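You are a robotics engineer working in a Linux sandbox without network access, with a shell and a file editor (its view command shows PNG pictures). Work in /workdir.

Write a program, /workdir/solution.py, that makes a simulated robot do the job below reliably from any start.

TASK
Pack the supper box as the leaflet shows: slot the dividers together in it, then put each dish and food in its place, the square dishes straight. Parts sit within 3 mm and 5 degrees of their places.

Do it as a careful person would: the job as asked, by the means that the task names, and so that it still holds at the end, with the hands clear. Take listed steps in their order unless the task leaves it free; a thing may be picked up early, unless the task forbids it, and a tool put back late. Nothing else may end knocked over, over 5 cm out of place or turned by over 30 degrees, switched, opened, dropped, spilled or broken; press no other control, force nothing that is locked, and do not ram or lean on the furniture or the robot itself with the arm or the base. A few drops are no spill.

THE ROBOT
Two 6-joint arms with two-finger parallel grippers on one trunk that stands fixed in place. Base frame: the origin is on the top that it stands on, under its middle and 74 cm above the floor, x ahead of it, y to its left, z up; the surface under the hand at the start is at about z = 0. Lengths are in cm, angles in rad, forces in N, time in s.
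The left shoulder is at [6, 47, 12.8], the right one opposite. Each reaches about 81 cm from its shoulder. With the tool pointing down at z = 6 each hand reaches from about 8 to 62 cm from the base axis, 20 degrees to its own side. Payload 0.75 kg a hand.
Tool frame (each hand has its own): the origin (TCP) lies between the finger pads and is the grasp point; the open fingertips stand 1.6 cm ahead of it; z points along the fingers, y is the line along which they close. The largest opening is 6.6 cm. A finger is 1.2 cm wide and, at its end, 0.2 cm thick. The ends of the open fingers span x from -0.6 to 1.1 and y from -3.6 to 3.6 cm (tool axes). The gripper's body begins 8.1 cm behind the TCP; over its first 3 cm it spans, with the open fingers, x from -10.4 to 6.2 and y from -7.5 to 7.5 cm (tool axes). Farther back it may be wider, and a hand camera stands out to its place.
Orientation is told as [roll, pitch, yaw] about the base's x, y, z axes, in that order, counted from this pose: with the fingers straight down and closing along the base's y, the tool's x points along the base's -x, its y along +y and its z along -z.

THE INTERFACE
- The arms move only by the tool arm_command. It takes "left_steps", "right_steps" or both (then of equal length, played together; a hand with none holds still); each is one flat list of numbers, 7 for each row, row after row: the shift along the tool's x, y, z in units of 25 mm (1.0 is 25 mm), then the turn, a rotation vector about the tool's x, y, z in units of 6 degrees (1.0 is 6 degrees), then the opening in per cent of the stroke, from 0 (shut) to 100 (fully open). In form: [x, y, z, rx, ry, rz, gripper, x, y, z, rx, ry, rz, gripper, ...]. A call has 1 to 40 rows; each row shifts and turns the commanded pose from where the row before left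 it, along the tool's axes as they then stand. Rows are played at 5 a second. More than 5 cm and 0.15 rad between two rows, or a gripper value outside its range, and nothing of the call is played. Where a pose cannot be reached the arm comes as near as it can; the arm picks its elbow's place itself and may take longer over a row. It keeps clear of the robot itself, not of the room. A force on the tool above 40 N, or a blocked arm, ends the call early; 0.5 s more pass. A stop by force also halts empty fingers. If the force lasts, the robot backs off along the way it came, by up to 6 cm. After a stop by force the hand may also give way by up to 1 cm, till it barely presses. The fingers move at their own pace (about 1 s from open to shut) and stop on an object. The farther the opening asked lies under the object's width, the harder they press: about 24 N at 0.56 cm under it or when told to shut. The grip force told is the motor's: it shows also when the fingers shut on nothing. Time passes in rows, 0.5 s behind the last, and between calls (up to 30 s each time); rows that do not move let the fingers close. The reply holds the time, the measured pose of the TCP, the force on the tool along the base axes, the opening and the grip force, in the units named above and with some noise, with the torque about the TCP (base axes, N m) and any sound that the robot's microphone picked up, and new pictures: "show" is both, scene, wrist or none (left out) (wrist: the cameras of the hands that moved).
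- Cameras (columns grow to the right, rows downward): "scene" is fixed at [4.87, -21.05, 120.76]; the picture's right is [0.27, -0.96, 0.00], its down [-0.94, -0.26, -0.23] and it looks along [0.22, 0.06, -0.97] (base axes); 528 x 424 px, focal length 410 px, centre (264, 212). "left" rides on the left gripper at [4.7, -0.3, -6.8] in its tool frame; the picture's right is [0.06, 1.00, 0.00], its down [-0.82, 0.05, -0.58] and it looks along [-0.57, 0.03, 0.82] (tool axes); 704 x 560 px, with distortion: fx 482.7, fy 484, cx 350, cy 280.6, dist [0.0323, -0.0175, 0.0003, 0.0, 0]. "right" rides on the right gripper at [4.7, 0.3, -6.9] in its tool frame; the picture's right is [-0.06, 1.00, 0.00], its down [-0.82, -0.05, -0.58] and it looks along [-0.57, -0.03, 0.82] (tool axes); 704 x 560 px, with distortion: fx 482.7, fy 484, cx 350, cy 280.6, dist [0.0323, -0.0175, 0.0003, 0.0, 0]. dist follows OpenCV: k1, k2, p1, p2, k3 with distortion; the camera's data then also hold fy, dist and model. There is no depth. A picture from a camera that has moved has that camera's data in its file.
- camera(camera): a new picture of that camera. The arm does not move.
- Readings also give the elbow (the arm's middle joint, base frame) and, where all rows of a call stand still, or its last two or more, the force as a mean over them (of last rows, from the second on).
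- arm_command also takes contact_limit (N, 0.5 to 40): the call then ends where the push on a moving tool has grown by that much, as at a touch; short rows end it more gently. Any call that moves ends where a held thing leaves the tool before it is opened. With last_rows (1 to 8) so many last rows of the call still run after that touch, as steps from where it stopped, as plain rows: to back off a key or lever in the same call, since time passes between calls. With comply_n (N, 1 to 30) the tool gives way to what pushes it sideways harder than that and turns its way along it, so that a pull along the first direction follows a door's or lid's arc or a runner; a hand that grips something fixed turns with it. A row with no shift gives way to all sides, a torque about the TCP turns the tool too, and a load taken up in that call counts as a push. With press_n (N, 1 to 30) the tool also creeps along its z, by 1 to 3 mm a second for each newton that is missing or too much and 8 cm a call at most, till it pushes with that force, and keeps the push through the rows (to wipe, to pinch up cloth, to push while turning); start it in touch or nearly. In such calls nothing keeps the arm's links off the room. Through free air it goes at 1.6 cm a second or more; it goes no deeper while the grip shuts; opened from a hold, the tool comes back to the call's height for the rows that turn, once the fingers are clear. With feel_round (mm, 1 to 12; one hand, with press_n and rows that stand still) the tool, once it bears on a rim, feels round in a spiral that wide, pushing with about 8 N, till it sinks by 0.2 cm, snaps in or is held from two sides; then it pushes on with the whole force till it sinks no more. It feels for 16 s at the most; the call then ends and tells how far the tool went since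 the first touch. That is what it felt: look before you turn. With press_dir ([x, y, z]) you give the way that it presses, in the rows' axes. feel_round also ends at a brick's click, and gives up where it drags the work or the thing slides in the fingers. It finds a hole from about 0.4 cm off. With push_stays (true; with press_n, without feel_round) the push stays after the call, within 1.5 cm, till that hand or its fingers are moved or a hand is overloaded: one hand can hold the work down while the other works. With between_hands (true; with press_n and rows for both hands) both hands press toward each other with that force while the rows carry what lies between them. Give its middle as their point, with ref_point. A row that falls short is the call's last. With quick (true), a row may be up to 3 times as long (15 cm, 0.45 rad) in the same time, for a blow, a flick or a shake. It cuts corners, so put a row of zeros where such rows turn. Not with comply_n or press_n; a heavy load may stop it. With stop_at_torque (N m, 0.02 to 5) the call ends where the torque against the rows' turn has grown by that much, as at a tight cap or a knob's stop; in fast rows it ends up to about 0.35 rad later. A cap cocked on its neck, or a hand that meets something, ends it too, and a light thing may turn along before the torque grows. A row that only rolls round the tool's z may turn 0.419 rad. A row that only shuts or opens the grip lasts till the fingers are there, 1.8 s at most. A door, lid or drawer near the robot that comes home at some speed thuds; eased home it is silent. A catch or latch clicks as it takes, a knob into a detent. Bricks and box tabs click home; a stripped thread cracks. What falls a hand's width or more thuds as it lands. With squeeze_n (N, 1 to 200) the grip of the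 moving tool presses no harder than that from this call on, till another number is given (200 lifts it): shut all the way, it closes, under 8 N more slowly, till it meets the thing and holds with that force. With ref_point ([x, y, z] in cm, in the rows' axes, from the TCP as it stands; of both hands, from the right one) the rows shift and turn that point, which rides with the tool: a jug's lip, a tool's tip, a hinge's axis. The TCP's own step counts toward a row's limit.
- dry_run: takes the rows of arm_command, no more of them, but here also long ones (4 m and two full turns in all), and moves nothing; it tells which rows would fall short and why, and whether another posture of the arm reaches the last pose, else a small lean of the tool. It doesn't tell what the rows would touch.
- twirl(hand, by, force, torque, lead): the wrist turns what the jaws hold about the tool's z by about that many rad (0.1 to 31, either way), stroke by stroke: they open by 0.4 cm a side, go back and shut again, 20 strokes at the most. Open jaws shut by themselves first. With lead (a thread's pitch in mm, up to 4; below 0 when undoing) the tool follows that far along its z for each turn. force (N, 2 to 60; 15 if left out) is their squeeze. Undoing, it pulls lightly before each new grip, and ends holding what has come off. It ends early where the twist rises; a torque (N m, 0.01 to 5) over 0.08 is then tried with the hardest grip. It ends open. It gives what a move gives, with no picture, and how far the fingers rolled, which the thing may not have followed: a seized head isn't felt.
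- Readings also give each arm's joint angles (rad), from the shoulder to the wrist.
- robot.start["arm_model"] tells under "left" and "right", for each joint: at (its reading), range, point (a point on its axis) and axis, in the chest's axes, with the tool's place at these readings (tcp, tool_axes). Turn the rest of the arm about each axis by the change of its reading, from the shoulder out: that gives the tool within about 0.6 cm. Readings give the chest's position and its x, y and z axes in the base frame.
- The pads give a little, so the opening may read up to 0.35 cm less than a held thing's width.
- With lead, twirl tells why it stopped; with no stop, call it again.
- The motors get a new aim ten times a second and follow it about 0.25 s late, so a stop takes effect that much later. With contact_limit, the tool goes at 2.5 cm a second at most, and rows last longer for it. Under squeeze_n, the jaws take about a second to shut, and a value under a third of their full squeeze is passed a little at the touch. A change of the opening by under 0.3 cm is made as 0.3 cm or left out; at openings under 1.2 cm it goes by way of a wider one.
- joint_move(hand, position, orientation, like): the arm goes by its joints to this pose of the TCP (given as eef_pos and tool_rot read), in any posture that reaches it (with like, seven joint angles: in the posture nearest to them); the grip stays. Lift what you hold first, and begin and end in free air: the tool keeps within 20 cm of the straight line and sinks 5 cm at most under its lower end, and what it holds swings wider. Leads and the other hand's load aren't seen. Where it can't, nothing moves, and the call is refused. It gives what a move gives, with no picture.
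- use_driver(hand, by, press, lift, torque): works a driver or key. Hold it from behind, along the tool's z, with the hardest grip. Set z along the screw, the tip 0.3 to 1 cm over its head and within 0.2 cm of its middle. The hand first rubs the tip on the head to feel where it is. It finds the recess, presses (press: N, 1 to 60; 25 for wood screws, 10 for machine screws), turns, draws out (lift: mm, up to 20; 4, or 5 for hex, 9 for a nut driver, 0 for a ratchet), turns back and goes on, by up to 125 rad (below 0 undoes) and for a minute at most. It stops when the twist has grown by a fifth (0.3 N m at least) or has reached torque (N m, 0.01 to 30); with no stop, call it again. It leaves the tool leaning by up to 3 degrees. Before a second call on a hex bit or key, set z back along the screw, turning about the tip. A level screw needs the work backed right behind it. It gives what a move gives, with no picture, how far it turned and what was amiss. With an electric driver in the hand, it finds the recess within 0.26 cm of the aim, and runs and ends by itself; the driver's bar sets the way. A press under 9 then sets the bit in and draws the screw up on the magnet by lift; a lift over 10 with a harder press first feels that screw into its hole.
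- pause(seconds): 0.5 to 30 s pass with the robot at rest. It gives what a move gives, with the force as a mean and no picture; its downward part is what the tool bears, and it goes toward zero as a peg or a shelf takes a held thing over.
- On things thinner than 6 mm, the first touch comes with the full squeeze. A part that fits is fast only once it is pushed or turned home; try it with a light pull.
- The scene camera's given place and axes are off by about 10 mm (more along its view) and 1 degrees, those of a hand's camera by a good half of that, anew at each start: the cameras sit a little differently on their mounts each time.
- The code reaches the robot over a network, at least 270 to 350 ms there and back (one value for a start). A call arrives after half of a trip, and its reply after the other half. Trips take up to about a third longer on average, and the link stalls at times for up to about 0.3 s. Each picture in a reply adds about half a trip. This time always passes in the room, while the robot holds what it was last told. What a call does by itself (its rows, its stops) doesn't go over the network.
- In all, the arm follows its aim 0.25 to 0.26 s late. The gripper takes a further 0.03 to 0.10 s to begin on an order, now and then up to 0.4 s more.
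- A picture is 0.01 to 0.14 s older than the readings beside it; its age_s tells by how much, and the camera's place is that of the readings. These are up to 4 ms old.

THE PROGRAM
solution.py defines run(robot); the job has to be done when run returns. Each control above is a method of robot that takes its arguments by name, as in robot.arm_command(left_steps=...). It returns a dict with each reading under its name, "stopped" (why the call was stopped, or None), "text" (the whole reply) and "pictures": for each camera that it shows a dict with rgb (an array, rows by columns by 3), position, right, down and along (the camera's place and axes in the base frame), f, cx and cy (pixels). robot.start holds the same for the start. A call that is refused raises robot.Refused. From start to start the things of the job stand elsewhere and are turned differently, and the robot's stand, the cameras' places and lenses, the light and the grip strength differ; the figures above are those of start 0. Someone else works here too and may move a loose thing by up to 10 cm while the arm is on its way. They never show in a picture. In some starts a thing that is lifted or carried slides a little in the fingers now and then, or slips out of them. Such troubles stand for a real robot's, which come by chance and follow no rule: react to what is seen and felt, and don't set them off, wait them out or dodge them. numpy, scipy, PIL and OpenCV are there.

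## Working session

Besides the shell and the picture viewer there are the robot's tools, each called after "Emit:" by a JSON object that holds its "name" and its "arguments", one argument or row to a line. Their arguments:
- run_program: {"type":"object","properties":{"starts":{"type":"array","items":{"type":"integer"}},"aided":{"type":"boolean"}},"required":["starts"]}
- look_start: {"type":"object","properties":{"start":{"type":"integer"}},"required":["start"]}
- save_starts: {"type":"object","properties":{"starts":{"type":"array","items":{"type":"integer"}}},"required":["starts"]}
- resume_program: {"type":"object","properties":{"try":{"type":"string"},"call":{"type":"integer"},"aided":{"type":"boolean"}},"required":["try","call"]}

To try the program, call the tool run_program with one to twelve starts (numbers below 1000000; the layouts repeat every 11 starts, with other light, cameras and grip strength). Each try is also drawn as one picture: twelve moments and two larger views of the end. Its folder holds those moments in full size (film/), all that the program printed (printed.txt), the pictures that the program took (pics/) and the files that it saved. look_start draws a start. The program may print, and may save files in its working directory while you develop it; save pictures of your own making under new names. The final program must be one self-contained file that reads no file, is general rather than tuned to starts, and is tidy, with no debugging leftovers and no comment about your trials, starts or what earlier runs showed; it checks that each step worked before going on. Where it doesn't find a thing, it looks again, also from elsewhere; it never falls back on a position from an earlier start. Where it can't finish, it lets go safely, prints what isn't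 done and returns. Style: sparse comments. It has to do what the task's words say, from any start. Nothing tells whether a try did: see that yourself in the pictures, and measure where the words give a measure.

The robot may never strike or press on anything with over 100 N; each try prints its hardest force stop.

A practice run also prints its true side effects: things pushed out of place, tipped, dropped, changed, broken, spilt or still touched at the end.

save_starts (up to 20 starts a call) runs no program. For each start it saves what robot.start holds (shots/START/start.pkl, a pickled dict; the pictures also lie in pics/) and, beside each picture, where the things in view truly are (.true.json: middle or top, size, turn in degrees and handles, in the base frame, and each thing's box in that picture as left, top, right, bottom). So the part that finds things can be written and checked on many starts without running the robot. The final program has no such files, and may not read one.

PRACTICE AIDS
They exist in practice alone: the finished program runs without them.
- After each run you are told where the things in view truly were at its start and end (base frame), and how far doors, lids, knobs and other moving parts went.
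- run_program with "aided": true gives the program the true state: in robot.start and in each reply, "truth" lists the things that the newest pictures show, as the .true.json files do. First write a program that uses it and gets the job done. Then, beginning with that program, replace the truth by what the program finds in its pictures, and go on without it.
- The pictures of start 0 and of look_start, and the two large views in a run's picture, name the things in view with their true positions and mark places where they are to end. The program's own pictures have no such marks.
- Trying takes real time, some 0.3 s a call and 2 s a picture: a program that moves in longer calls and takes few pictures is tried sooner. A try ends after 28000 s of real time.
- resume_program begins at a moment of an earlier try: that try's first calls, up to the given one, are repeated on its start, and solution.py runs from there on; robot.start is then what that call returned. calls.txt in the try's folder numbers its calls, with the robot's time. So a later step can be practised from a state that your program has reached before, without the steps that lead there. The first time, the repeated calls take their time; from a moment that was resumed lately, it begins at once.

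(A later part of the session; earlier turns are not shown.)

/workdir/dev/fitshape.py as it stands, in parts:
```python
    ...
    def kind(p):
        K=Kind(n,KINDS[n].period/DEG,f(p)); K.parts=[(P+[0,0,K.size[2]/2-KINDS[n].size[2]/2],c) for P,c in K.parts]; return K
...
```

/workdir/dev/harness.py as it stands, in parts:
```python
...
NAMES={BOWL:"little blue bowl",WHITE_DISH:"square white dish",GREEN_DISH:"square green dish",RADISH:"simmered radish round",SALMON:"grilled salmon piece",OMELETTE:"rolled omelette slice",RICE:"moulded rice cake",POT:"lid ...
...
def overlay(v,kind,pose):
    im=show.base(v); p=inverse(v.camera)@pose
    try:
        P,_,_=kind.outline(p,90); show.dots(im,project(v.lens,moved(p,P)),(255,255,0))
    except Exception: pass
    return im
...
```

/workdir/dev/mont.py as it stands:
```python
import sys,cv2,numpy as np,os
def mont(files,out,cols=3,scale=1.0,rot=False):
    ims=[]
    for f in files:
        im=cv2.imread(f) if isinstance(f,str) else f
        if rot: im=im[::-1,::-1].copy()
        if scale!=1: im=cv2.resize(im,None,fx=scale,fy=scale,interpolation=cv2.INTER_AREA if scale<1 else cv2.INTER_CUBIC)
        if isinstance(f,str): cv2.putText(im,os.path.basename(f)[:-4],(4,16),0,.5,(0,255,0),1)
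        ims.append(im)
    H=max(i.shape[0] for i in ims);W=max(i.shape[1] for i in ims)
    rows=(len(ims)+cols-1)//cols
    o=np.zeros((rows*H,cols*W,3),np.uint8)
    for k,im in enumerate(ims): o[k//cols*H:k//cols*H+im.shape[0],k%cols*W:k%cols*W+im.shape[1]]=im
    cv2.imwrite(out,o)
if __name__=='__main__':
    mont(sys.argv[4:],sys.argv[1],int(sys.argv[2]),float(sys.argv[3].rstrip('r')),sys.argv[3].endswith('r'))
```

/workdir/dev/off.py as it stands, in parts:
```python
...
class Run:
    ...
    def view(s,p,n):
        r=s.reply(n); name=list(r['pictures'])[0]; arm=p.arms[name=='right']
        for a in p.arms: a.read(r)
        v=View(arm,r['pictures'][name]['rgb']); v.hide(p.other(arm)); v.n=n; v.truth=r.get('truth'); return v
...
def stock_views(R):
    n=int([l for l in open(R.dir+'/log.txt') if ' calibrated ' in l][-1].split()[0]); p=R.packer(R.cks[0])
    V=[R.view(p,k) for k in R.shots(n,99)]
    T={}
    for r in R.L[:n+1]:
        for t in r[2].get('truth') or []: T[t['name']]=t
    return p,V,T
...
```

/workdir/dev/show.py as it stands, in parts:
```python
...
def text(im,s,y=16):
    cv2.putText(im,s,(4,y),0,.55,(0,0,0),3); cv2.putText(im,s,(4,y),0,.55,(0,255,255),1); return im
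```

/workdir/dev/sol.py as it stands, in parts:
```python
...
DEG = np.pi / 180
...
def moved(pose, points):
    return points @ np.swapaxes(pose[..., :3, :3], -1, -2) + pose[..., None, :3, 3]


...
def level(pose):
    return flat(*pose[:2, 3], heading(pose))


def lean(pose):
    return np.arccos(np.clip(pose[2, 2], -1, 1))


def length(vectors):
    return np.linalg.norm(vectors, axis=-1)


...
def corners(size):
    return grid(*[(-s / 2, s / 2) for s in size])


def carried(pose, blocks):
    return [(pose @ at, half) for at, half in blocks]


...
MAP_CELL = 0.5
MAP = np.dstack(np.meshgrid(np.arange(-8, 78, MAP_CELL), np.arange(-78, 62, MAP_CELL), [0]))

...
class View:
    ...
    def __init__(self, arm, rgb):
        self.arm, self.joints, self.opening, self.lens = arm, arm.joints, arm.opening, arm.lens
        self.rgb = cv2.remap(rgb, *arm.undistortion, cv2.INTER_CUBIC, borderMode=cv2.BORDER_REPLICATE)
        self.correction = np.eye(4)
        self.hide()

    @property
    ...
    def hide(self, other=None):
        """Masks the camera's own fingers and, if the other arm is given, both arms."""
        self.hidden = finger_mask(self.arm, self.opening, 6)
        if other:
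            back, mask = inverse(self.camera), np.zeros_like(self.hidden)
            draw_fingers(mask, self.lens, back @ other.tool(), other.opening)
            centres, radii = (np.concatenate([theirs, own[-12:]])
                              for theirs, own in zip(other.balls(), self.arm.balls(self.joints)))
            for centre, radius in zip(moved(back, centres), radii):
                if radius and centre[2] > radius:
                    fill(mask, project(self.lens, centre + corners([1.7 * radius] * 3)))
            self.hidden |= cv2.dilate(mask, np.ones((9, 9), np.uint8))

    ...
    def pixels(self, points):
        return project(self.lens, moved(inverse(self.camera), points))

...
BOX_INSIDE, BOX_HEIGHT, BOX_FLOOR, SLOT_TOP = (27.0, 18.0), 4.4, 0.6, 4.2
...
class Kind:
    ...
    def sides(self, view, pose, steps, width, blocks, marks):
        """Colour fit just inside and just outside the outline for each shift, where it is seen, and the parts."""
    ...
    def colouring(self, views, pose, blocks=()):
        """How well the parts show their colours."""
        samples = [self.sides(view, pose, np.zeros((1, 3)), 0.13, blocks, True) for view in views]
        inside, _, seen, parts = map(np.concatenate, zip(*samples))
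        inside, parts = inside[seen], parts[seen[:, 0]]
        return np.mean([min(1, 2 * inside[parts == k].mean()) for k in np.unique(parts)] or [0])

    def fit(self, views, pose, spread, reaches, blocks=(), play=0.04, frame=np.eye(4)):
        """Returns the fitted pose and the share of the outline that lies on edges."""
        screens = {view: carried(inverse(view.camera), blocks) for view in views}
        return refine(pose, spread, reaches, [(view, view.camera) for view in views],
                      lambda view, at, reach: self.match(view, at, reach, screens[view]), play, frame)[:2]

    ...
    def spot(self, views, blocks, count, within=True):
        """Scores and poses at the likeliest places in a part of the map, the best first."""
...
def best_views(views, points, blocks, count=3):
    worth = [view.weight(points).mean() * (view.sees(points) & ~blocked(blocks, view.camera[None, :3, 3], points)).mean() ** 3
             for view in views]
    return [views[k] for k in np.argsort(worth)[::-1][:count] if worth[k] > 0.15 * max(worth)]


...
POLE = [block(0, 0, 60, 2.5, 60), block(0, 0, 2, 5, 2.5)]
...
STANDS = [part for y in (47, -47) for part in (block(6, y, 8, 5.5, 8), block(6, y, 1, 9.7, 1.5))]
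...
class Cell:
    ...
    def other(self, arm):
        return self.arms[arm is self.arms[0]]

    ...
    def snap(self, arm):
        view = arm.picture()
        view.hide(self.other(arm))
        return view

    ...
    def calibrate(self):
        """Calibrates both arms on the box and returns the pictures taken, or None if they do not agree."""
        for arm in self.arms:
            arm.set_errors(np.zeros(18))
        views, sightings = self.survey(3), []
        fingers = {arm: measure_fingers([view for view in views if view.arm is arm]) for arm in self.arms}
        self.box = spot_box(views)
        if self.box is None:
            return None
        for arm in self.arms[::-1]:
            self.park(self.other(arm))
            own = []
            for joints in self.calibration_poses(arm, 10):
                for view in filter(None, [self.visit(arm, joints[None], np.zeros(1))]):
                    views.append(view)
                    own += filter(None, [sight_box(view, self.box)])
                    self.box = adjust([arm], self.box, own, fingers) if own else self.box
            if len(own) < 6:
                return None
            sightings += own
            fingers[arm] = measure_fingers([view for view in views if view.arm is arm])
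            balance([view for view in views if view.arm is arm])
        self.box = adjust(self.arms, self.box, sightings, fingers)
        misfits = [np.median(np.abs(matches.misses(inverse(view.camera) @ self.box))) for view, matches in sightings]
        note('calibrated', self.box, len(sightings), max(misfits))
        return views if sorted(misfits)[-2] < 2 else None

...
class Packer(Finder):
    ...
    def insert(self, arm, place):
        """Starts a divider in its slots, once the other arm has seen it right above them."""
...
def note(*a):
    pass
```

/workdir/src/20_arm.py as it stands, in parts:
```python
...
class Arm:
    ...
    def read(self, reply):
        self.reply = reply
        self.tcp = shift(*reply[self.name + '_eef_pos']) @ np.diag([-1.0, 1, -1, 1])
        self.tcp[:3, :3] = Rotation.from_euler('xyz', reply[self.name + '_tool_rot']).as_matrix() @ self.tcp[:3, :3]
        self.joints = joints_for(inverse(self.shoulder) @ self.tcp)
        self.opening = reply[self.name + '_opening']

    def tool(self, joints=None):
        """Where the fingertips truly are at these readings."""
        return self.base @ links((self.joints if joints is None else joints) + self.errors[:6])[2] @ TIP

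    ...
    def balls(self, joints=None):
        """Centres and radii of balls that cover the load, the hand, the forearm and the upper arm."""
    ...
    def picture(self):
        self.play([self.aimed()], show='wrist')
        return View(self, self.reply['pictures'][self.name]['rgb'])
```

```bash
cd /workdir; cat src/80_packer.py src/90_run.py; cat dev/off.py dev/ed.py
```

```text
# A divider's way into its slots, as along, across, height over the ribs and dip of the leading end:
# that end finds the wall, then the other comes down, and both are rubbed across till they drop between the ribs.
ENTRY = [(-0.3, 0, 0.9, 0.35), (-0.3, 0, 0.2, 0.35), (0.15, 0, 0.05, 0.3), (0.25, 0, -0.3, 0), (0.25, 0.35, -0.35, 0),
         (0.25, -0.35, -0.4, 0), (0.25, 0.35, -0.45, 0), (0.25, -0.35, -0.5, 0), (0.25, 0, -0.5, 0)]


class Packer(Finder):
    """Moves the things to their places."""

    def effort(self, arm, tools, widths, thing):
        """The cost of each tool pose (inf where it is barred) and the gap around the hand there."""
        costs, blocks = strain(arm, tools), self.obstacles(thing)
        gaps = np.full(costs.shape, -1.0)
        for width in np.unique(widths):
            chosen = np.isfinite(costs) & (widths == width)
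            if chosen.any():
                points, radii = hand_balls(width + 0.4, fine=True)
                points = moved(tools[chosen], points)
                near = [part for part in blocks if distance_to([part], points[:, 0]) < 20]
                leeway = self.leeway(*arm.balls(arm.solve(tools[chosen])))
                free = ((points[..., 2] - radii).min(-1) > 0.05) & (leeway > 0.1)
                gaps[chosen] = np.where(free, distance_to(near, points, radii), -1)
                costs[chosen] += np.maximum(2 - leeway, 0) ** 2
        costs += 4 * np.maximum(0.8 - gaps, 0) ** 2 + 15 * np.maximum(0.1 - gaps, 0)
        return np.where(gaps > -0.18, costs, np.inf), gaps

    def onward(self, thing):
        """The cost of getting a thing to its place for each arm and way to grip it, and that of a detour."""
        tools = self.box @ thing.drop @ thing.place @ thing.grips
        costs = np.array([self.effort(arm, tools, thing.widths[:, None], thing)[0].min(1) for arm in self.arms])
        aside = np.abs(thing.grips[:, 0, 0, 3]) > 3
        costs[:, aside] = np.inf
        best = (costs + thing.fees).min(1, keepdims=True)
        if np.isinf(best).all():
            raise Trouble(f'the place of the {thing.kind.name} is out of reach')
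        # A divider passes from hand to hand only if one of them holds it off its middle.
        passed = np.minimum(best[::-1] + 5, best + 10)
        detours = np.where(aside, passed, passed[::-1] + 5) if thing.divider else best.min() + 2.5
        return dict(zip(self.arms, thing.fees + np.minimum(costs, detours))), np.max(detours)

    def above(self, arm, tool):
        centres, radii = arm.balls(arm.solve(tool))
        return shift(z=max(TRAVEL_HEIGHT + 0.6 - (centres[:, 2] - radii).min(), 0)) @ tool

    def rise(self, arm):
        """Lifts a hand. A divider that is in a slot is left there, since it would lift the box."""
        if arm.held and self.slotted(arm.held, arm.load()).any():
            self.release(arm, 1)
        tool = self.above(arm, arm.tool())
        if tool[2, 3] > arm.tool()[2, 3] + 0.5:
            arm.slide(tool, learn=0)

    def choose(self, thing):
        """The arm, grip, width and opening that promise most."""
        options = []
        for arm, onward in self.onward(thing)[0].items():
            costs, gaps = self.effort(arm, thing.pose @ thing.grips, thing.widths[:, None], thing)
            costs += onward[:, None] + self.random.uniform(0, 0.3, costs.shape)
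            way, spin = cheapest(costs)
            opening = min(thing.widths[way] + 0.4 + np.clip(gaps[way, spin], 0, 1.6), FULL_OPENING)
            options.append((costs[way, spin], arm, thing.grips[way, spin], thing.widths[way], opening))
        cost, *choice = min(options, key=first)
        note('choose', thing.kind.name, [option[0] for option in options], choice[0].name, lean(choice[1] @ UPSIDE_DOWN) / DEG, choice[1][:3, 3], choice[2:])
        if np.isinf(cost):
            raise Trouble(f'the {thing.kind.name} is out of reach')
        return choice

    def take(self, arm, thing, pose, grip, width, standoff, doubt=0.4):
        """From the standoff, looks at a thing once more, goes in and grips it."""
        kind, view = thing.kind, self.snap(arm)
        spread = [0.1 if thing.divider else doubt, doubt, 0.05, 0.01, 0.01, doubt / kind.radius]
        fits = [kind.fit([view], pose @ shift(y=across), spread, (30, 14, 6, 3, 3), self.obstacles(thing), 0, level(pose))
                for across in ((0, 0.4, -0.4) if thing.divider else (0,))]
        seen, share = max(fits, key=lambda fit: fit[1] * kind.colouring([view], fit[0]))
        note('take', kind, view, share, kind.colouring([view], seen), seen, offset(pose, seen))
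        if share < 0.4 or kind.colouring([view], seen) < 0.3:
            raise Trouble(f'the {kind.name} was not where it had been')
        if doubt < 0.1 or not kind.period:
            seen = shift(*(seen - pose)[:3, 3] * (doubt > 0.1)) @ pose
        arm.settle(standoff @ seen @ grip, np.eye(4), corners((1, width, 0)), 0.15)
        arm.nudge(seen @ grip, 3)
        arm.set_jaws(0, thing.squeeze)
        note('gripped', arm.opening, width, offset(seen @ grip, arm.tool()))
        if abs(arm.opening - width + 0.1) > min(0.6, 0.7 * width):
            arm.set_jaws(min(width + 1.5, FULL_OPENING))
            raise Trouble(f'the {kind.name} was not gripped well')
        # The pads centre the thing along their closing line only.
        arm.hold = shift(*offset(arm.tool(), seen @ grip)[:3] * [1, 0, 1]) @ inverse(grip)
        arm.held, arm.width, thing.pose = thing, width, None

    def pick(self, thing):
        thing.sure, boxed = False, self.in_box(thing.pose)
        arm, grip, width, opening = self.choose(thing)
        self.park(self.other(arm))
        arm.jaws = opening
        self.travel(arm, arm.solve(self.above(arm, thing.pose @ grip)))
        pose = self.as_read(self.snap(arm), thing.pose) if boxed else thing.pose
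        standoff = shift(z=moved(pose, thing.kind.points)[:, 2].max() + 1 - (pose @ grip)[2, 3])
        arm.slide(standoff @ pose @ grip)
        self.take(arm, thing, pose, grip, width, standoff, 0.08 if boxed else 0.4)
        self.rise(arm)

    def release(self, arm, gap):
        thing = arm.held
        arm.held, thing.pose = None, arm.load()
        thing.tries += self.in_box(thing.pose) and not thing.divider
        arm.set_jaws(min(arm.width + 0.4 + np.clip(gap, 0, 1), FULL_OPENING))

    def gauge(self, arm):
        """Measures with an arm's own camera how a thing sits in its hand; returns the picture."""
        kind, view = arm.held.kind, self.snap(arm)
        seen, share = kind.fit([view], arm.load(), [0.3, 0.1, 0.2, 0.02, 0.1, 0.03], (40, 20, 10, 5, 3, 3),
                               play=0, frame=arm.tool())
        note('gauge', kind, view, share, seen, (inverse(arm.tool()) @ seen - arm.hold)[:3, 3], offset(arm.load(), seen)[3:] / DEG)
        if share > 0.4:
            arm.hold = inverse(arm.tool()) @ seen
        return view

    def watch(self, arm):
        """Measures with the other arm's camera how a thing sits in the hand."""
        kind, pose = arm.held.kind, arm.load()
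        views = self.inspect(moved(pose, kind.hull), 20 + 0.3 * kind.size[0], [self.other(arm)], [])
        seen, share = kind.fit(views, pose, [0.5, 0.5, 0.4, 0.05, 0.05, 0.03], (30, 14, 6, 3, 3), play=0.1)
        note('watch', kind, views, share, seen, offset(pose, seen)[:3], offset(pose, seen)[3:] / DEG)
        if share > 0.4:
            arm.hold = inverse(arm.tool()) @ seen

    def spot_check(self, arm):
        """Measures with the other arm's camera where a held divider is over the box; tells whether it was as expected."""
        thing, kind, pose = arm.held, arm.held.kind, arm.load()
        points = np.vstack([moved(pose, kind.hull), moved(self.box, BOX_RIM)])
        views = self.inspect(points, 20 + 0.3 * kind.size[0], [self.other(arm)], [], pose[:3, 0])
        for view in views:
            self.anchor(view)
        seen, share, clear = self.fit_divider(thing, views, pose, 0.5)
        note('watch', kind, views, share, clear, seen, offset(pose, seen)[:3], offset(pose, seen)[3:] / DEG)
        if share < 0.4:
            raise Trouble(f'the {kind.name} cannot be seen in the hand')
        arm.hold = inverse(arm.tool()) @ seen
        return clear and (np.abs(moved(inverse(pose) @ seen, thing.ends) - thing.ends) < [0.15, 0.15, 0.4]).all()

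    def put(self, arm, place, gap):
        thing, kind = arm.held, arm.held.kind
        self.park(self.other(arm))
        self.travel(arm, arm.solve(self.above(arm, place @ inverse(arm.hold))))
        aim = self.as_read(self.gauge(arm), place)
        arm.slide(shift(z=BOX_HEIGHT + 0.7 - kind.foot(aim)) @ aim @ inverse(arm.hold))
        arm.settle(shift(z=0.4) @ aim, arm.hold, corners(kind.size * [0.7, 0.7, 0]), [0.07, 0.07, 0.2])
        arm.nudge(aim @ inverse(arm.hold), 2)
        note('put', offset(aim, arm.load()))
        self.release(arm, gap)
        thing.pose = place
        self.rise(arm)

    def insert(self, arm, place):
        """Starts a divider in its slots, once the other arm has seen it right above them."""
        thing, outward = arm.held, np.sign((place - arm.shoulder)[:2, 3] @ place[:2, 0])
        hover, *entry = [place @ shift(outward * along, across, SLOT_DEPTH + height) @ turn(Y, outward * dip / thing.ends[1, 0])
                         for along, across, height, dip in ENTRY]
        self.travel(arm, arm.solve(self.above(arm, hover @ inverse(arm.hold))))
        arm.slide(shift(z=1.2) @ hover @ inverse(arm.hold))
        for k in range(6):
            agreed = self.spot_check(arm)
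            arm.settle(hover, arm.hold, thing.ends, [0.07, 0.06, 0.1])
            note('hover', moved(inverse(hover) @ arm.load(), thing.ends) - thing.ends, agreed)
            if k and agreed:
                break
        arm.slide(*entry @ inverse(arm.hold), learn=0, pace=0.25)
        note('shaken', outward, offset(entry[-1], arm.load())[:3], arm.reply[arm.name + '_ft_force'])
        arm.press((entry[-1] @ inverse(arm.hold))[2, 3] - 0.4, 14)
        self.spot_check(arm)
        note('ends', moved(inverse(place) @ arm.load(), thing.ends) - thing.ends)
        if not self.slotted(thing, arm.load()).any():
            raise Trouble(f'the {thing.kind.name} did not enter its slots')
        self.rise(arm)

    def come_over(self, thing, spot, yaws, depth, opening):
        """Brings open fingers over a spot on a divider; returns the arm and the tool pose at depth beyond it."""
        tools = spot @ np.array([pointing(yaw * DEG, tilt * DEG) @ shift(z=depth) for yaw in yaws for tilt in range(-45, 46, 5)])
        costs = np.array([self.effort(arm, shift(z=0.5) @ tools, opening, thing)[0] + 10 * (1 + tools[:, 2, 2])
                          for arm in self.arms])
        which, best = cheapest(costs)
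        arm, thing.sure = self.arms[which], False
        note('over', costs.min(), arm.name, lean(tools[best] @ UPSIDE_DOWN) / DEG)
        if np.isinf(costs.min()):
            raise Trouble(f'the edge of the {thing.kind.name} is out of reach')
        thing.tries += 1
        self.park(self.other(arm))
        arm.jaws = opening
        self.travel(arm, arm.solve(shift(z=2.5) @ self.above(arm, tools[best])))
        return arm, self.as_read(self.snap(arm), tools[best])

    def coax(self, thing):
        """Grips the end of a divider that has missed its slot and drags it in; the push on it holds the box."""
        end = thing.ends[self.slotted(thing, thing.pose).argmin()]
        axes = level(thing.pose)[:3, :3] * np.sign(end[0])
        note('coax', moved(inverse(self.box @ thing.place) @ thing.pose, end[None])[0])
        arm, tool = self.come_over(thing, thing.pose @ shift(end[0] - 2.5 * np.sign(end[0]), 0, 0.8), (0, 180), 0.5, 2.5)
        arm.settle(shift(z=2.2) @ tool, np.eye(4), np.zeros((1, 3)), 0.15)
        arm.slide(tool, learn=0)
        try:
            arm.set_jaws(0)
            arm.rub([axes @ (-0.3 * k, 0.12 * k * (-1) ** k, 0) for k in range(1, 9)], 12)
        finally:
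            arm.set_jaws(2.5)
        self.rise(arm)

    def seat(self, thing):
        """Pushes a divider home with both fingertips on its edge, where it stands highest."""
        place = self.box @ thing.place
        slope = thing.pose[2, 0] * np.sign(thing.pose[:3, 0] @ place[:3, 0])
        along = np.clip(slope * thing.ends[1, 0] ** 2, -3.2, 3.2)
        proud = thing.pose[2, 3] - place[2, 3] + slope * along + abs(slope) * FULL_OPENING / 2
        note('seat', along, proud)
        arm, tool = self.come_over(thing, place @ shift(along, 0, SLOT_DEPTH / 2), (90, -90), 0, FULL_OPENING)
        arm.settle(shift(z=proud + 0.7) @ tool, np.eye(4), corners((0, FULL_OPENING, 0)), 0.15)
        arm.slide(shift(z=proud - 0.2) @ tool, learn=0)
        arm.press(tool[2, 3] - 0.8, min(18 + 4 * thing.tries, 30))
        thing.pose = shift(z=np.clip(arm.tool()[2, 3] - tool[2, 3], 0, SLOT_DEPTH - 0.5)) @ self.box @ thing.place
        self.rise(arm)

    def relay(self, arm):
        """A free place on the table from which a thing gets on best, and the gap there; None if there is none."""
        thing = arm.held
        spots = self.random.uniform([8, -45, -np.pi], [58, 45, np.pi], (1500, 3))
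        poses = np.array([flat(*spot, thing.kind.size[2] / 2) for spot in spots])
        blocks = self.obstacles(thing) + self.furniture + POLE + STANDS
        poses = poses[distance_to(blocks, poses[:, None, :3, 3]) > thing.kind.radius + 2.5]
        poses = poses[np.isfinite(strain(arm, poses @ inverse(arm.hold)))][:150]
        costs, gaps = self.effort(arm, poses @ inverse(arm.hold), arm.width, thing)
        costs += np.min([(strain(other, poses[:, None, None] @ thing.grips).min(2) + onward).min(1)
                         for other, onward in self.onward(thing)[0].items()], 0)
        note('relay', len(poses), costs.min(initial=np.inf))
        return (poses[costs.argmin()], gaps[costs.argmin()]) if np.isfinite(costs).any() else None

    def meeting(self, giver):
        """The giver's joints, and a grip and width for the other hand, for a handover in the air."""
        thing, taker = giver.held, self.other(giver)
        mine, radii = hand_balls(giver.opening + 1)
        theirs = moved(giver.hold @ thing.grips, np.array([hand_balls(width + 2)[0] for width in thing.widths])[:, None])
        apart = np.min([(length(theirs - centre) - radii - radius).min(-1) for centre, radius in zip(mine, radii)], 0)
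        fees = self.onward(thing)[0][taker][:, None] + np.maximum(3 - apart, 0) + np.where(apart > 1, 0, np.inf)
        ways, spins = np.unravel_index(np.argsort(fees, None)[:40], fees.shape)
        poses = np.array([shift(*self.random.uniform([18, -20, 14], [45, 20, 32])) @ turn(Z, self.random.uniform(0, 2 * np.pi))
                          @ motion(np.r_[0, 0, 0, self.random.normal(0, self.random.choice([0.1, 1]), 3)]) for _ in range(3000)])
        joints = giver.solve(poses @ inverse(giver.hold))
        poses, joints = poses[within_limits(joints)], joints[within_limits(joints)]
        tools = poses[:, None] @ thing.grips[ways, spins]
        reaches = taker.solve(np.array([tools, tools @ shift(z=-8)]))
        costs = np.where(within_limits(reaches).all(0), stiffness(reaches).sum(0), np.inf)
        costs += fees[ways, spins] + (2 * stiffness(joints) + 1 - poses[:, 2, 2])[:, None]
        for k, j in zip(*np.unravel_index(np.argsort(costs, None)[:300], costs.shape)):
            if (np.isfinite(costs[k, j]) and self.room(taker, reaches[1, k, j], mate=joints[k]) > 1
                    and self.room(giver, joints[k], mate=reaches[1, k, j]) > 1):
                note('meeting', costs[k, j], apart[ways[j], spins[j]], poses[k][:3, 3], lean(poses[k]) / DEG)
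                return joints[k], thing.grips[ways[j], spins[j]], thing.widths[ways[j]]
        raise Trouble(f'the {thing.kind.name} cannot be handed over')

    def hand_over(self, giver):
        thing, taker = giver.held, self.other(giver)
        joints, grip, width = self.meeting(giver)
        self.park(taker)
        self.travel(giver, joints)
        self.watch(giver)
        pose, taker.jaws = giver.load(), min(width + 2.2, FULL_OPENING)
        tool = pose @ grip
        self.travel(taker, taker.solve(tool @ shift(z=-8)))
        standoff = shift(*-(1 - moved(inverse(grip), thing.kind.points)[:, 2].min().clip(-3, 0)) * tool[:3, 2])
        taker.slide(standoff @ tool)
        self.take(taker, thing, pose, grip, width, standoff)
        self.release(giver, 1)
        thing.pose = None
        giver.slide(giver.tool() @ shift(z=-7), learn=0)

    def deliver(self, arm):
        """Takes what an arm holds to its place, or passes it on."""
        thing = arm.held
        places = self.box @ thing.place @ thing.spins
        costs, gaps = self.effort(arm, thing.drop @ places @ inverse(arm.hold), arm.width, thing)
        best = costs.argmin()
        note('deliver', thing.kind.name, arm.name, costs[best], gaps[best])
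        if costs[best] < self.onward(thing)[1] + 1 and not (thing.divider and abs(inverse(arm.hold)[0, 3]) > 3):
            return self.insert(arm, places[best]) if thing.divider else self.put(arm, places[best], gaps[best])
        spot = None if thing.divider else self.relay(arm)
        return self.put(arm, *spot) if spot else self.hand_over(arm)

    def recover(self):
        """Notes a lost load and lifts the hands."""
        for arm in self.arms:
            if arm.held:
                arm.play([arm.aimed()] * 4)
                if arm.opening < 0.3 * arm.width:
                    thing, pose = arm.held, level(arm.load())
                    arm.held, thing.pose = None, thing.kind.resting(pose, 0)
            try:
                self.rise(arm)
            except Trouble as trouble:
                print(f'Lifting the hand: {trouble}.')

    def pack(self, thing):
        """Works on a thing until it is seen in its place; tells whether it needed a touch."""
        tries, thing.sure, thing.done = thing.tries, thing.sure and not thing.done, False
        for _ in range(30):
            note('step', self, thing)
            try:
                holders = [arm for arm in self.arms if arm.held]
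                if holders:
                    self.deliver(holders[0])
                elif not thing.sure:
                    self.locate(thing)
                elif self.in_place(thing):
                    thing.done = True
                    return thing.tries > tries
                elif self.slotted(thing, thing.pose).all():
                    self.seat(thing)
                elif self.slotted(thing, thing.pose).any():
                    self.coax(thing)
                else:
                    self.pick(thing)
            except Trouble as trouble:
                print(f'Packing the {thing.kind.name}: {trouble}.')
                self.recover()
        raise Trouble(f'the {thing.kind.name} is not in its place')

    def pack_all(self):
        """Packs everything, then goes over it again until nothing needs a touch."""
        for thing in self.things:
            self.pack(thing)
        for _ in range(3):
            for thing in self.things:
                thing.tries += 1
            if not any([self.pack(thing) for thing in self.things if not thing.divider]):
                break

    def let_go(self, arm):
        """Sets down what an arm still holds and folds it away."""
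        self.rise(arm)
        if arm.held:
            spot = self.relay(arm)
            if spot:
                self.put(arm, *spot)
            else:
                arm.press(0, 8)
                self.release(arm, 1)
                self.rise(arm)
        self.park(arm)


def run(robot):
    packer = Packer(robot)
    try:
        packer.take_stock()
        packer.pack_all()
        print('The supper box is packed.')
    except Trouble as trouble:
        print(f'Giving up: {trouble}. Not in place:', ', '.join(thing.kind.name for thing in packer.things if not thing.done))
    for arm in packer.arms:
        try:
            packer.let_go(arm)
        except Trouble as trouble:
            print(f'The {arm.name} arm is not folded away: {trouble}.')
"""offline: rebuild a Packer at a checkpoint of a run"""
import sys,os,pickle,glob,time
os.environ['OMP_NUM_THREADS']='1'
sys.path.insert(0,'/workdir/dev')
import harness,sol,show
from sol import *
from rec import load,unpack
from mont import mont
class Run:
    def __init__(s,name):
        s.dir=glob.glob('/workdir/runs/%s*'%name)[0]; s.L=load(s.dir+'/rec.pkl')
        n=int(open(s.dir+'/log.txt').readline().split()[0]); s.base=n if 'calibrated' not in open(s.dir+'/log.txt').read() else 0
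        s.cks=sorted(int(os.path.basename(f)[:-4]) for f in glob.glob(s.dir+'/ck/*.pkl'))
    def reply(s,n): return unpack(s.L[n-s.base][2])
    def packer(s,n):
        class R: start=pickle.load(open(s.dir+'/start.pkl','rb'))
        p=Packer(R); harness.restore(p,pickle.load(open(s.dir+'/ck/%d.pkl'%max([k for k in s.cks if k<=n] or s.cks[:1]),'rb')))
        for a in p.arms: a.read(s.L[n-s.base][2])
        return p
    def view(s,p,n):
        r=s.reply(n); name=list(r['pictures'])[0]; arm=p.arms[name=='right']
        for a in p.arms: a.read(r)
        v=View(arm,r['pictures'][name]['rgb']); v.hide(p.other(arm)); v.n=n; v.truth=r.get('truth'); return v
    def shots(s,n,count): return [k for k in range(s.base+1,n+1) if s.L[k-s.base][2]['pictures']][-count:]
def stock_views(R):
    n=int([l for l in open(R.dir+'/log.txt') if ' calibrated ' in l][-1].split()[0]); p=R.packer(R.cks[0])
    V=[R.view(p,k) for k in R.shots(n,99)]
    T={}
    for r in R.L[:n+1]:
        for t in r[2].get('truth') or []: T[t['name']]=t
    return p,V,T
class _A: size=(704,560)
class V(View):
    camera=None
    def __init__(s,d): s.rgb,h,s.camera,s.lens,g=d; s.hidden=h.copy(); s.arm=_A(); s.arm.gain=g
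KIND={k.name:k for k in harness.NAMES}
np.set_printoptions(precision=2,suppress=True,linewidth=200)
def sub(f,a,b):
    import glob
    f=glob.glob('/workdir/src/%s*'%f)[0]; s=open(f).read(); assert s.count(a)==1,(f,a,s.count(a)); open(f,'w').write(s.replace(a,b))

def cut(f,a,b,new):
    import glob
    s=open(glob.glob('/workdir/src/%s*'%f)[0]).read(); i=s.index(a); j=s.index(b,i) if b else len(s); sub(f,s[i:j],new)
```

```bash
cd /workdir; cat w/t13.py; echo ------; cat w/t14.py; echo ------; cat w/t11.py; echo -----; cat dev/build.sh; ls runs | tail -40; df -h . | tail -1
```

```text
exec(open('/workdir/dev/off.py').read())
np.set_printoptions(precision=2,suppress=True,linewidth=200)
ims=[]
for a in sys.argv[1:]:
    name,kind=a.split(':'); kind=eval(kind); p,views,T=stock_views(Run(name)); t=T[harness.NAMES[kind]]; tr=t['centre']
    taken=[(p.box,np.array([14.4,9.9,BOX_HEIGHT]))]+p.furniture[:2]+POLE+STANDS
    print(a,tr,[(round(s,2),list(np.round(q[:3,3],1))) for s,q in kind.spot(views,taken,4)[:3]].__repr__().replace('np.float64','').replace('np.float32',''))
    near=flat(*tr[:2],0); ch=best_views(views,moved(near,corners(kind.size*[.7,.7,0]))+[0,0,kind.size[2]*.6],taken)
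    s,q=kind.seek(ch,near,taken); print('  seek at truth',s,q is not None and q[:3,3],[v.n for v in ch])
    q=flat(*tr[:2],t['yaw']*DEG,tr[2]) if q is None else q
    for v in ch:
        im=harness.overlay(v,kind,q); c=np.clip(v.pixels(q[None,:3,3])[0].astype(int),80,[624,480]); ims.append(show.text(cv2.resize(im[c[1]-80:c[1]+80,c[0]-80:c[0]+80],None,fx=1.5,fy=1.5),a[9:]))
mont(ims,'/workdir/w/v1.jpg',6)
------
exec(open('/workdir/dev/off.py').read())
res={}
for name,n,kn,vs,blocks,t,pos,boxed in pickle.load(open('w/ex_a.pkl','rb'))+pickle.load(open('w/ex_b.pkl','rb')):
    if t['tilt']>10: continue
    kind=KIND[kn]; vs=[V(d) for d in vs]; pose=flat(*pos[:2],t['yaw']*DEG,t['centre'][2])
    pose,share=kind.fit(vs,pose,[1,1,.06,.01,.01,.3],(9,5,3,3),blocks)
    samples=[kind.sides(v,pose,np.zeros((1,3)),.13,blocks,True) for v in vs]; inside,_,seen,parts=map(np.concatenate,zip(*samples)); inside,parts=inside[seen],parts[seen[:,0]]
    col=[inside[parts==k].mean() if (parts==k).any() else np.nan for k in range(3)]
    res.setdefault((kn,boxed),[]).append([kind.confirm(vs,pose,blocks)[0],share,kind.contrast(vs,pose,np.zeros((1,3)),blocks=blocks)[0],*col])
import warnings; warnings.simplefilter('ignore')
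for k,r in sorted(res.items()): r=np.array(r); print(k,len(r),'min',np.nanmin(r,0),'med',np.nanmedian(r,0))
------
exec(open('/workdir/dev/off.py').read())
for name in sorted(glob.glob('/workdir/runs/02[25]_start*')):
    R=Run(os.path.basename(name)); p=R.packer(R.cks[0])
    lines=[l for l in open(name+'/log.txt') if int(l.split()[0])<=R.cks[0] and (' examine ' in l or 'PRINT' in l)]
    T={}
    for r in R.L[:R.cks[0]+1]:
        for t in r[2].get('truth') or []: T[t['name']]=t
    s=''
    for t in p.things[3:]:
        tr=T.get(harness.NAMES[t.kind])
        if t.pose is None or not t.sure or length(t.pose[:3,3]-tr['centre'])>1.2: s+=' | %s %s sure=%s true %s'%(t.kind.name,None if t.pose is None else np.round(t.pose[:3,3],1),t.sure,tr['centre'])
    sc=[(float(l.split('<')[0].split()[-1]),l.split()[4]) for l in lines if ' examine ' in l]
    print(name[-11:],len(lines),'t',lines[-1].split()[1:3],[x for x in sc if x[0]<.6],s)
-----
#!/bin/sh
cd /workdir; cat src/*.py > dev/sol.py
cat >> dev/sol.py <<'F'


def note(*a):
    pass
F
014_start1
015_start8
015_start9
016_start8
017_start8
018_start8
019_start8
020_start8
021_start0
021_start2
021_start6
021_start8
021_start9
022_start22
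022_start23
022_start24
022_start25
022_start26
022_start27
022_start28
022_start29
022_start30
022_start31
022_start32
023_start26
024_start31
025_start33
025_start34
025_start35
025_start36
025_start37
025_start38
025_start39
025_start40
025_start41
025_start42
025_start43
026_start33
027_start40
028_start41
/dev/vda        252G  8.5G   73G  11% /
```

```bash
cd /workdir; cat > w/e16.py <<'E'
import sys; sys.path.insert(0,'/workdir/dev'); from ed import *
sub('30',"MAP = np.dstack(np.meshgrid(np.arange(-8, 78, MAP_CELL), np.arange(-78, 62, MAP_CELL), [0]))","MAP = np.dstack(np.meshgrid(np.arange(-3, 73, MAP_CELL), np.arange(-68, 58, MAP_CELL), [0]))")
sub('30',"""        self.correction = np.eye(4)
        self.hide()
""","""        self.correction, self.mate = np.eye(4), None
        self.hide()
""")
sub('30','''Masks the camera's own fingers and, if the other arm is given, both arms."""''','''Masks the camera's own fingers and, if the other arm is given, both arms; mate is that arm's joints."""''')
sub('30',"back @ other.tool(), other.opening","back @ other.tool(self.mate), other.opening")
sub('30',"zip(other.balls(), ","zip(other.balls(self.mate), ")
sub('60',"""        view = arm.picture()
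""","""        view = arm.picture()
        view.mate = self.other(arm).joints
""")
sub('60',"""        note('calibrated'""","""        for view in views:
            view.hide(self.other(view.arm))
        note('calibrated'""")
cut('50','''        """How well the parts show their colours."""''',"    def fit(",'''        """How well each colour shows, in the part where it shows best."""
        samples = [self.sides(view, pose, np.zeros((1, 3)), 0.13, blocks, True) for view in views]
        inside, _, seen, parts = map(np.concatenate, zip(*samples))
        inside, parts, best = inside[seen], parts[seen[:, 0]], {}
        for k in np.unique(parts):
            colour = self.parts[k][1]
            best[colour] = max(best.get(colour, 0), min(1, 2 * inside[parts == k].mean()))
        return np.mean([*best.values()] or [0])

''')
E
python3 w/e16.py; sh dev/build.sh; sed -i 's/v=View(arm,r\[.pictures.\]\[name\]\[.rgb.\]); /&v.mate=p.other(arm).joints; /' dev/off.py; time python3 w/t14.py; python3 w/t11.py
```

```text
('bean sweet', np.False_) 22 min [0.78 0.84 0.54 0.42  nan  nan] med [0.95 0.95 0.85 0.73  nan  nan]
('bean sweet', np.True_) 2 min [0.88 0.88 0.7  0.58  nan  nan] med [0.91 0.92 0.74 0.63  nan  nan]
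('blue bowl', np.False_) 22 min [0.73 0.75 0.55 0.53  nan  nan] med [0.83 0.83 0.77 0.65  nan  nan]
('blue bowl', np.True_) 2 min [0.77 0.73 0.7  0.63  nan  nan] med [0.83 0.81 0.71 0.74  nan  nan]
('green dish', np.False_) 22 min [0.66 0.72 0.48 0.   0.41 0.83] med [0.83 0.82 0.69 0.39 0.71 0.97]
('green dish', np.True_) 3 min [0.8  0.79 0.45 0.   1.   0.85] med [0.84 0.84 0.58 0.   1.   0.98]
('omelette', np.False_) 20 min [0.92 0.92 0.35 0.5   nan  nan] med [0.97 0.97 0.7  0.67  nan  nan]
('omelette', np.True_) 2 min [0.95 0.99 0.38 0.49  nan  nan] med [0.98 1.   0.43 0.58  nan  nan]
('radish', np.False_) 20 min [0.68 0.87 0.4  0.35  nan  nan] med [0.93 0.93 0.72 0.67  nan  nan]
('radish', np.True_) 2 min [0.65 0.65 0.69 0.52  nan  nan] med [0.8  0.8  0.76 0.54  nan  nan]
('rice cake', np.False_) 20 min [0.81 0.81 0.7  0.69 0.81  nan] med [0.88 0.88 0.82 0.77 0.89  nan]
('rice cake', np.True_) 3 min [0.77 0.74 0.74 0.63 0.7   nan] med [0.79 0.81 0.75 0.66 0.81  nan]
('salmon', np.False_) 22 min [0.92 0.91 0.66 0.66  nan  nan] med [1.   1.   0.91 0.87  nan  nan]
('salmon', np.True_) 2 min [0.83 0.92 0.3  0.53  nan  nan] med [0.87 0.95 0.39 0.56  nan  nan]
('soy pot', np.False_) 17 min [0.62 0.77 0.32 0.09 0.69 0.27] med [0.83 0.85 0.7  0.65 0.88 0.64]
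('soy pot', np.True_) 2 min [0.79 0.9  0.45 0.27 0.33 0.92] med [0.83 0.94 0.53 0.27 0.52 0.94]
('white dish', np.False_) 25 min [0.78 0.78 0.49 0.   0.74 0.83] med [0.91 0.91 0.68 0.32 0.93 0.98]
('white dish', np.True_) 2 min [0.83 0.86 0.61  nan 0.97 0.68] med [0.89 0.9  0.63  nan 0.97 0.83]
022_start22 11 t ['t332', 'r425'] [(0.37, 'rice'), (0.28, 'rice')] 
022_start23 12 t ['t337', 'r427'] [(0.58, 'green'), (0.13, 'soy'), (0.24, 'soy'), (0.17, 'soy')]  | soy pot [ 34.1 -21.3   3.7] sure=False true [33.3, -21.4, 3.7]
022_start24 9 t ['t258', 'r318'] [] 
022_start25 9 t ['t278', 'r343'] [] 
022_start26 10 t ['t322', 'r406'] [(0.01, 'soy')] 
022_start27 9 t ['t256', 'r326'] [] 
022_start28 9 t ['t271', 'r326'] [] 
022_start29 9 t ['t261', 'r311'] [(0.49, 'green')] 
022_start30 15 t ['t436', 'r524'] [(0.11, 'soy'), (0.16, 'soy'), (0.17, 'soy'), (0.11, 'soy'), (0.13, 'soy'), (0.11, 'soy')]  | soy pot None sure=False true [38.7, -28.6, 3.7]
022_start31 9 t ['t257', 'r345'] [] 
022_start32 9 t ['t250', 'r326'] [(0.57, 'soy')] 
025_start33 9 t ['t281', 'r392'] [(0.54, 'soy')] 
025_start34 10 t ['t314', 'r374'] [(0.56, 'green'), (0.07, 'soy'), (0.48, 'soy')] 
025_start35 9 t ['t275', 'r370'] [] 
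025_start36 9 t ['t260', 'r361'] [] 
025_start37 9 t ['t254', 'r337'] [] 
025_start38 11 t ['t248', 'r344'] [] 
025_start39 9 t ['t264', 'r350'] [(0.55, 'green')]  | bean sweet [ 56.4 -33.8   1.7] sure=False true [56.7, -34.0, 1.6]
025_start40 12 t ['t349', 'r440'] [(0.07, 'white'), (0.32, 'white'), (0.3, 'white')]  | blue bowl [ 41.  -17.    1.3] sure=False true [41.3, -17.2, 1.3]
025_start41 9 t ['t253', 'r338'] []  | green dish [ 77.2 -73.8   2.1] sure=False true [23.5, 40.2, 0.9]
025_start42 9 t ['t260', 'r350'] [] 
025_start43 9 t ['t259', 'r340'] [] 
real	0m22.302s
user	0m20.961s
sys	0m1.488s
```

```bash
cd /workdir; cat > w/t15.py <<'E'
exec(open('/workdir/dev/off.py').read())
for name in sorted(glob.glob('/workdir/runs/02[25]_start*'))[int(sys.argv[1])::2]:
    R=Run(os.path.basename(name)); p,views,T=stock_views(R); t0=time.time()
    taken=[(p.box,np.array([14.4,9.9,BOX_HEIGHT]))]+p.furniture[:2]+POLE+STANDS
    for th in p.things[:3]: taken+=carried(th.pose,th.kind.blocks)
    s=''
    for th in p.things[3:]:
        tr=np.array(T[harness.NAMES[th.kind]]['centre']); c=th.kind.spot(views,taken,6)
        right=[sc for sc,q in c if length(q[:2,3]-tr[:2])<2.5]; wrong=[(sc,q) for sc,q in c if length(q[:2,3]-tr[:2])>=2.5]
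        r=max(right or [0]); w=wrong[0][0] if wrong else 0
        if r<w+.15: s+=' | %s right %.2f wrong %.2f at %s true %s'%(th.kind.name,r,w,wrong and np.round(wrong[0][1][:3,3]),tr)
    print(name[-11:],'%.0fs'%(time.time()-t0),s,flush=True)
E
python3 w/t15.py 0 > w/o0.txt 2>&1 & python3 w/t15.py 1 > w/o1.txt 2>&1; wait; cat w/o0.txt w/o1.txt | sort
```

```text
022_start22 26s 
022_start23 21s 
022_start24 23s 
022_start25 27s 
022_start26 27s  | white dish right 0.47 wrong 0.34 at [69. 42.  3.] true [31.2 27.2  0.9]
022_start27 25s 
022_start28 27s  | white dish right 0.70 wrong 0.64 at [ 63. -33.   1.] true [19.6 14.8  0.9]
022_start29 24s  | white dish right 0.48 wrong 0.84 at [66.  7.  0.] true [67.9 17.5  0.9]
022_start30 28s  | rice cake right 0.94 wrong 0.84 at [ 64. -11.   1.] true [ 39.8 -17.9   3.1]
022_start31 27s  | rice cake right 0.91 wrong 0.81 at [ 65. -17.   1.] true [ 42.9 -25.1   3.1]
022_start32 23s  | white dish right 0.59 wrong 0.71 at [65.  1.  1.] true [14.1 25.8  0.9]
025_start33 31s 
025_start34 22s 
025_start35 28s 
025_start36 26s  | white dish right 0.55 wrong 0.70 at [69. 19.  1.] true [14.9 10.7  0.9]
025_start37 26s 
025_start38 22s  | white dish right 0.47 wrong 0.39 at [ 71. -67.   2.] true [55.8  8.6  0.9]
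025_start39 21s 
025_start40 23s 
025_start41 26s  | soy pot right 0.66 wrong 0.59 at [  7. -67.   3.] true [ 38.7 -28.6   3.7] | rice cake right 0.90 wrong 0.85 at [ 64. -11.   2.] true [ 39.8 -17.9   3.1]
025_start42 27s 
025_start43 23s 
```

```bash
cd /workdir; cat > w/t16.py <<'E'
exec(open('/workdir/dev/off.py').read())
ims=[]
for a in sys.argv[1:]:
    name,kind=a.split(':'); kind=eval(kind); p,views,T=stock_views(Run(name)); tr=np.array(T[harness.NAMES[kind]]['centre'])
    taken=[(p.box,np.array([14.4,9.9,BOX_HEIGHT]))]+p.furniture[:2]+POLE+STANDS
    c=kind.spot(views,taken,6)
    for sel in ([x for x in c if length(x[1][:2,3]-tr[:2])>=2.5][0],[x for x in c if length(x[1][:2,3]-tr[:2])<2.5][0]):
        s,q=sel; ch=best_views(views,moved(level(q),corners(kind.size*[.7,.7,0]))+[0,0,kind.size[2]*.6],taken)
        print(a,round(s,2),q[:3,3],lean(q)/DEG,[v.n for v in ch],p.furniture[0][0][:3,3])
        for v in (ch*3)[:3]:
            im=harness.overlay(v,kind,q); c0=np.clip(v.pixels(q[None,:3,3])[0].astype(int),80,[624,480]); ims.append(show.text(cv2.resize(im[c0[1]-80:c0[1]+80,c0[0]-80:c0[0]+80],None,fx=1.4,fy=1.4),a[9:]))
mont(ims,'/workdir/w/v1.jpg',6)
E
python3 w/t16.py 022_start29:WHITE_DISH 022_start30:RICE 022_start32:WHITE_DISH 025_start36:WHITE_DISH 022_start26:WHITE_DISH
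```

```text
022_start29:WHITE_DISH 0.84 [65.7   7.46  0.03] 14.67505189355446 [] [ 67.11 -10.86  12.36]
022_start29:WHITE_DISH 0.48 [67.56 17.83  0.98] 178.6701514032823 [7, 55] [ 67.11 -10.86  12.36]
022_start30:RICE 0.84 [ 63.68 -11.14   1.09] 28.983545061258756 [] [65.59  7.13 12.36]
022_start30:RICE 0.94 [ 40.11 -17.87   3.18] 0.13078926825829493 [15, 25, 42] [65.59  7.13 12.36]
022_start32:WHITE_DISH 0.71 [64.67  0.55  1.28] 25.970389348921728 [] [ 67.58 -17.83  12.36]
022_start32:WHITE_DISH 0.59 [14.45 25.69  0.96] 1.8122570499960362 [5, 30, 26] [ 67.58 -17.83  12.36]
025_start36:WHITE_DISH 0.7 [68.69 18.56  0.89] 0.007391020528086578 [] [68.39 -3.73 12.36]
025_start36:WHITE_DISH 0.55 [14.81 11.02  2.24] 178.77685213281623 [44, 54, 7] [68.39 -3.73 12.36]
022_start26:WHITE_DISH 0.34 [69.17 41.77  2.84] 90.06026408905585 [5, 20] [ 59.65 -11.83  12.36]
022_start26:WHITE_DISH 0.47 [31.15 27.26  1.77] 178.989247797651 [3, 7, 34] [ 59.65 -11.83  12.36]
```

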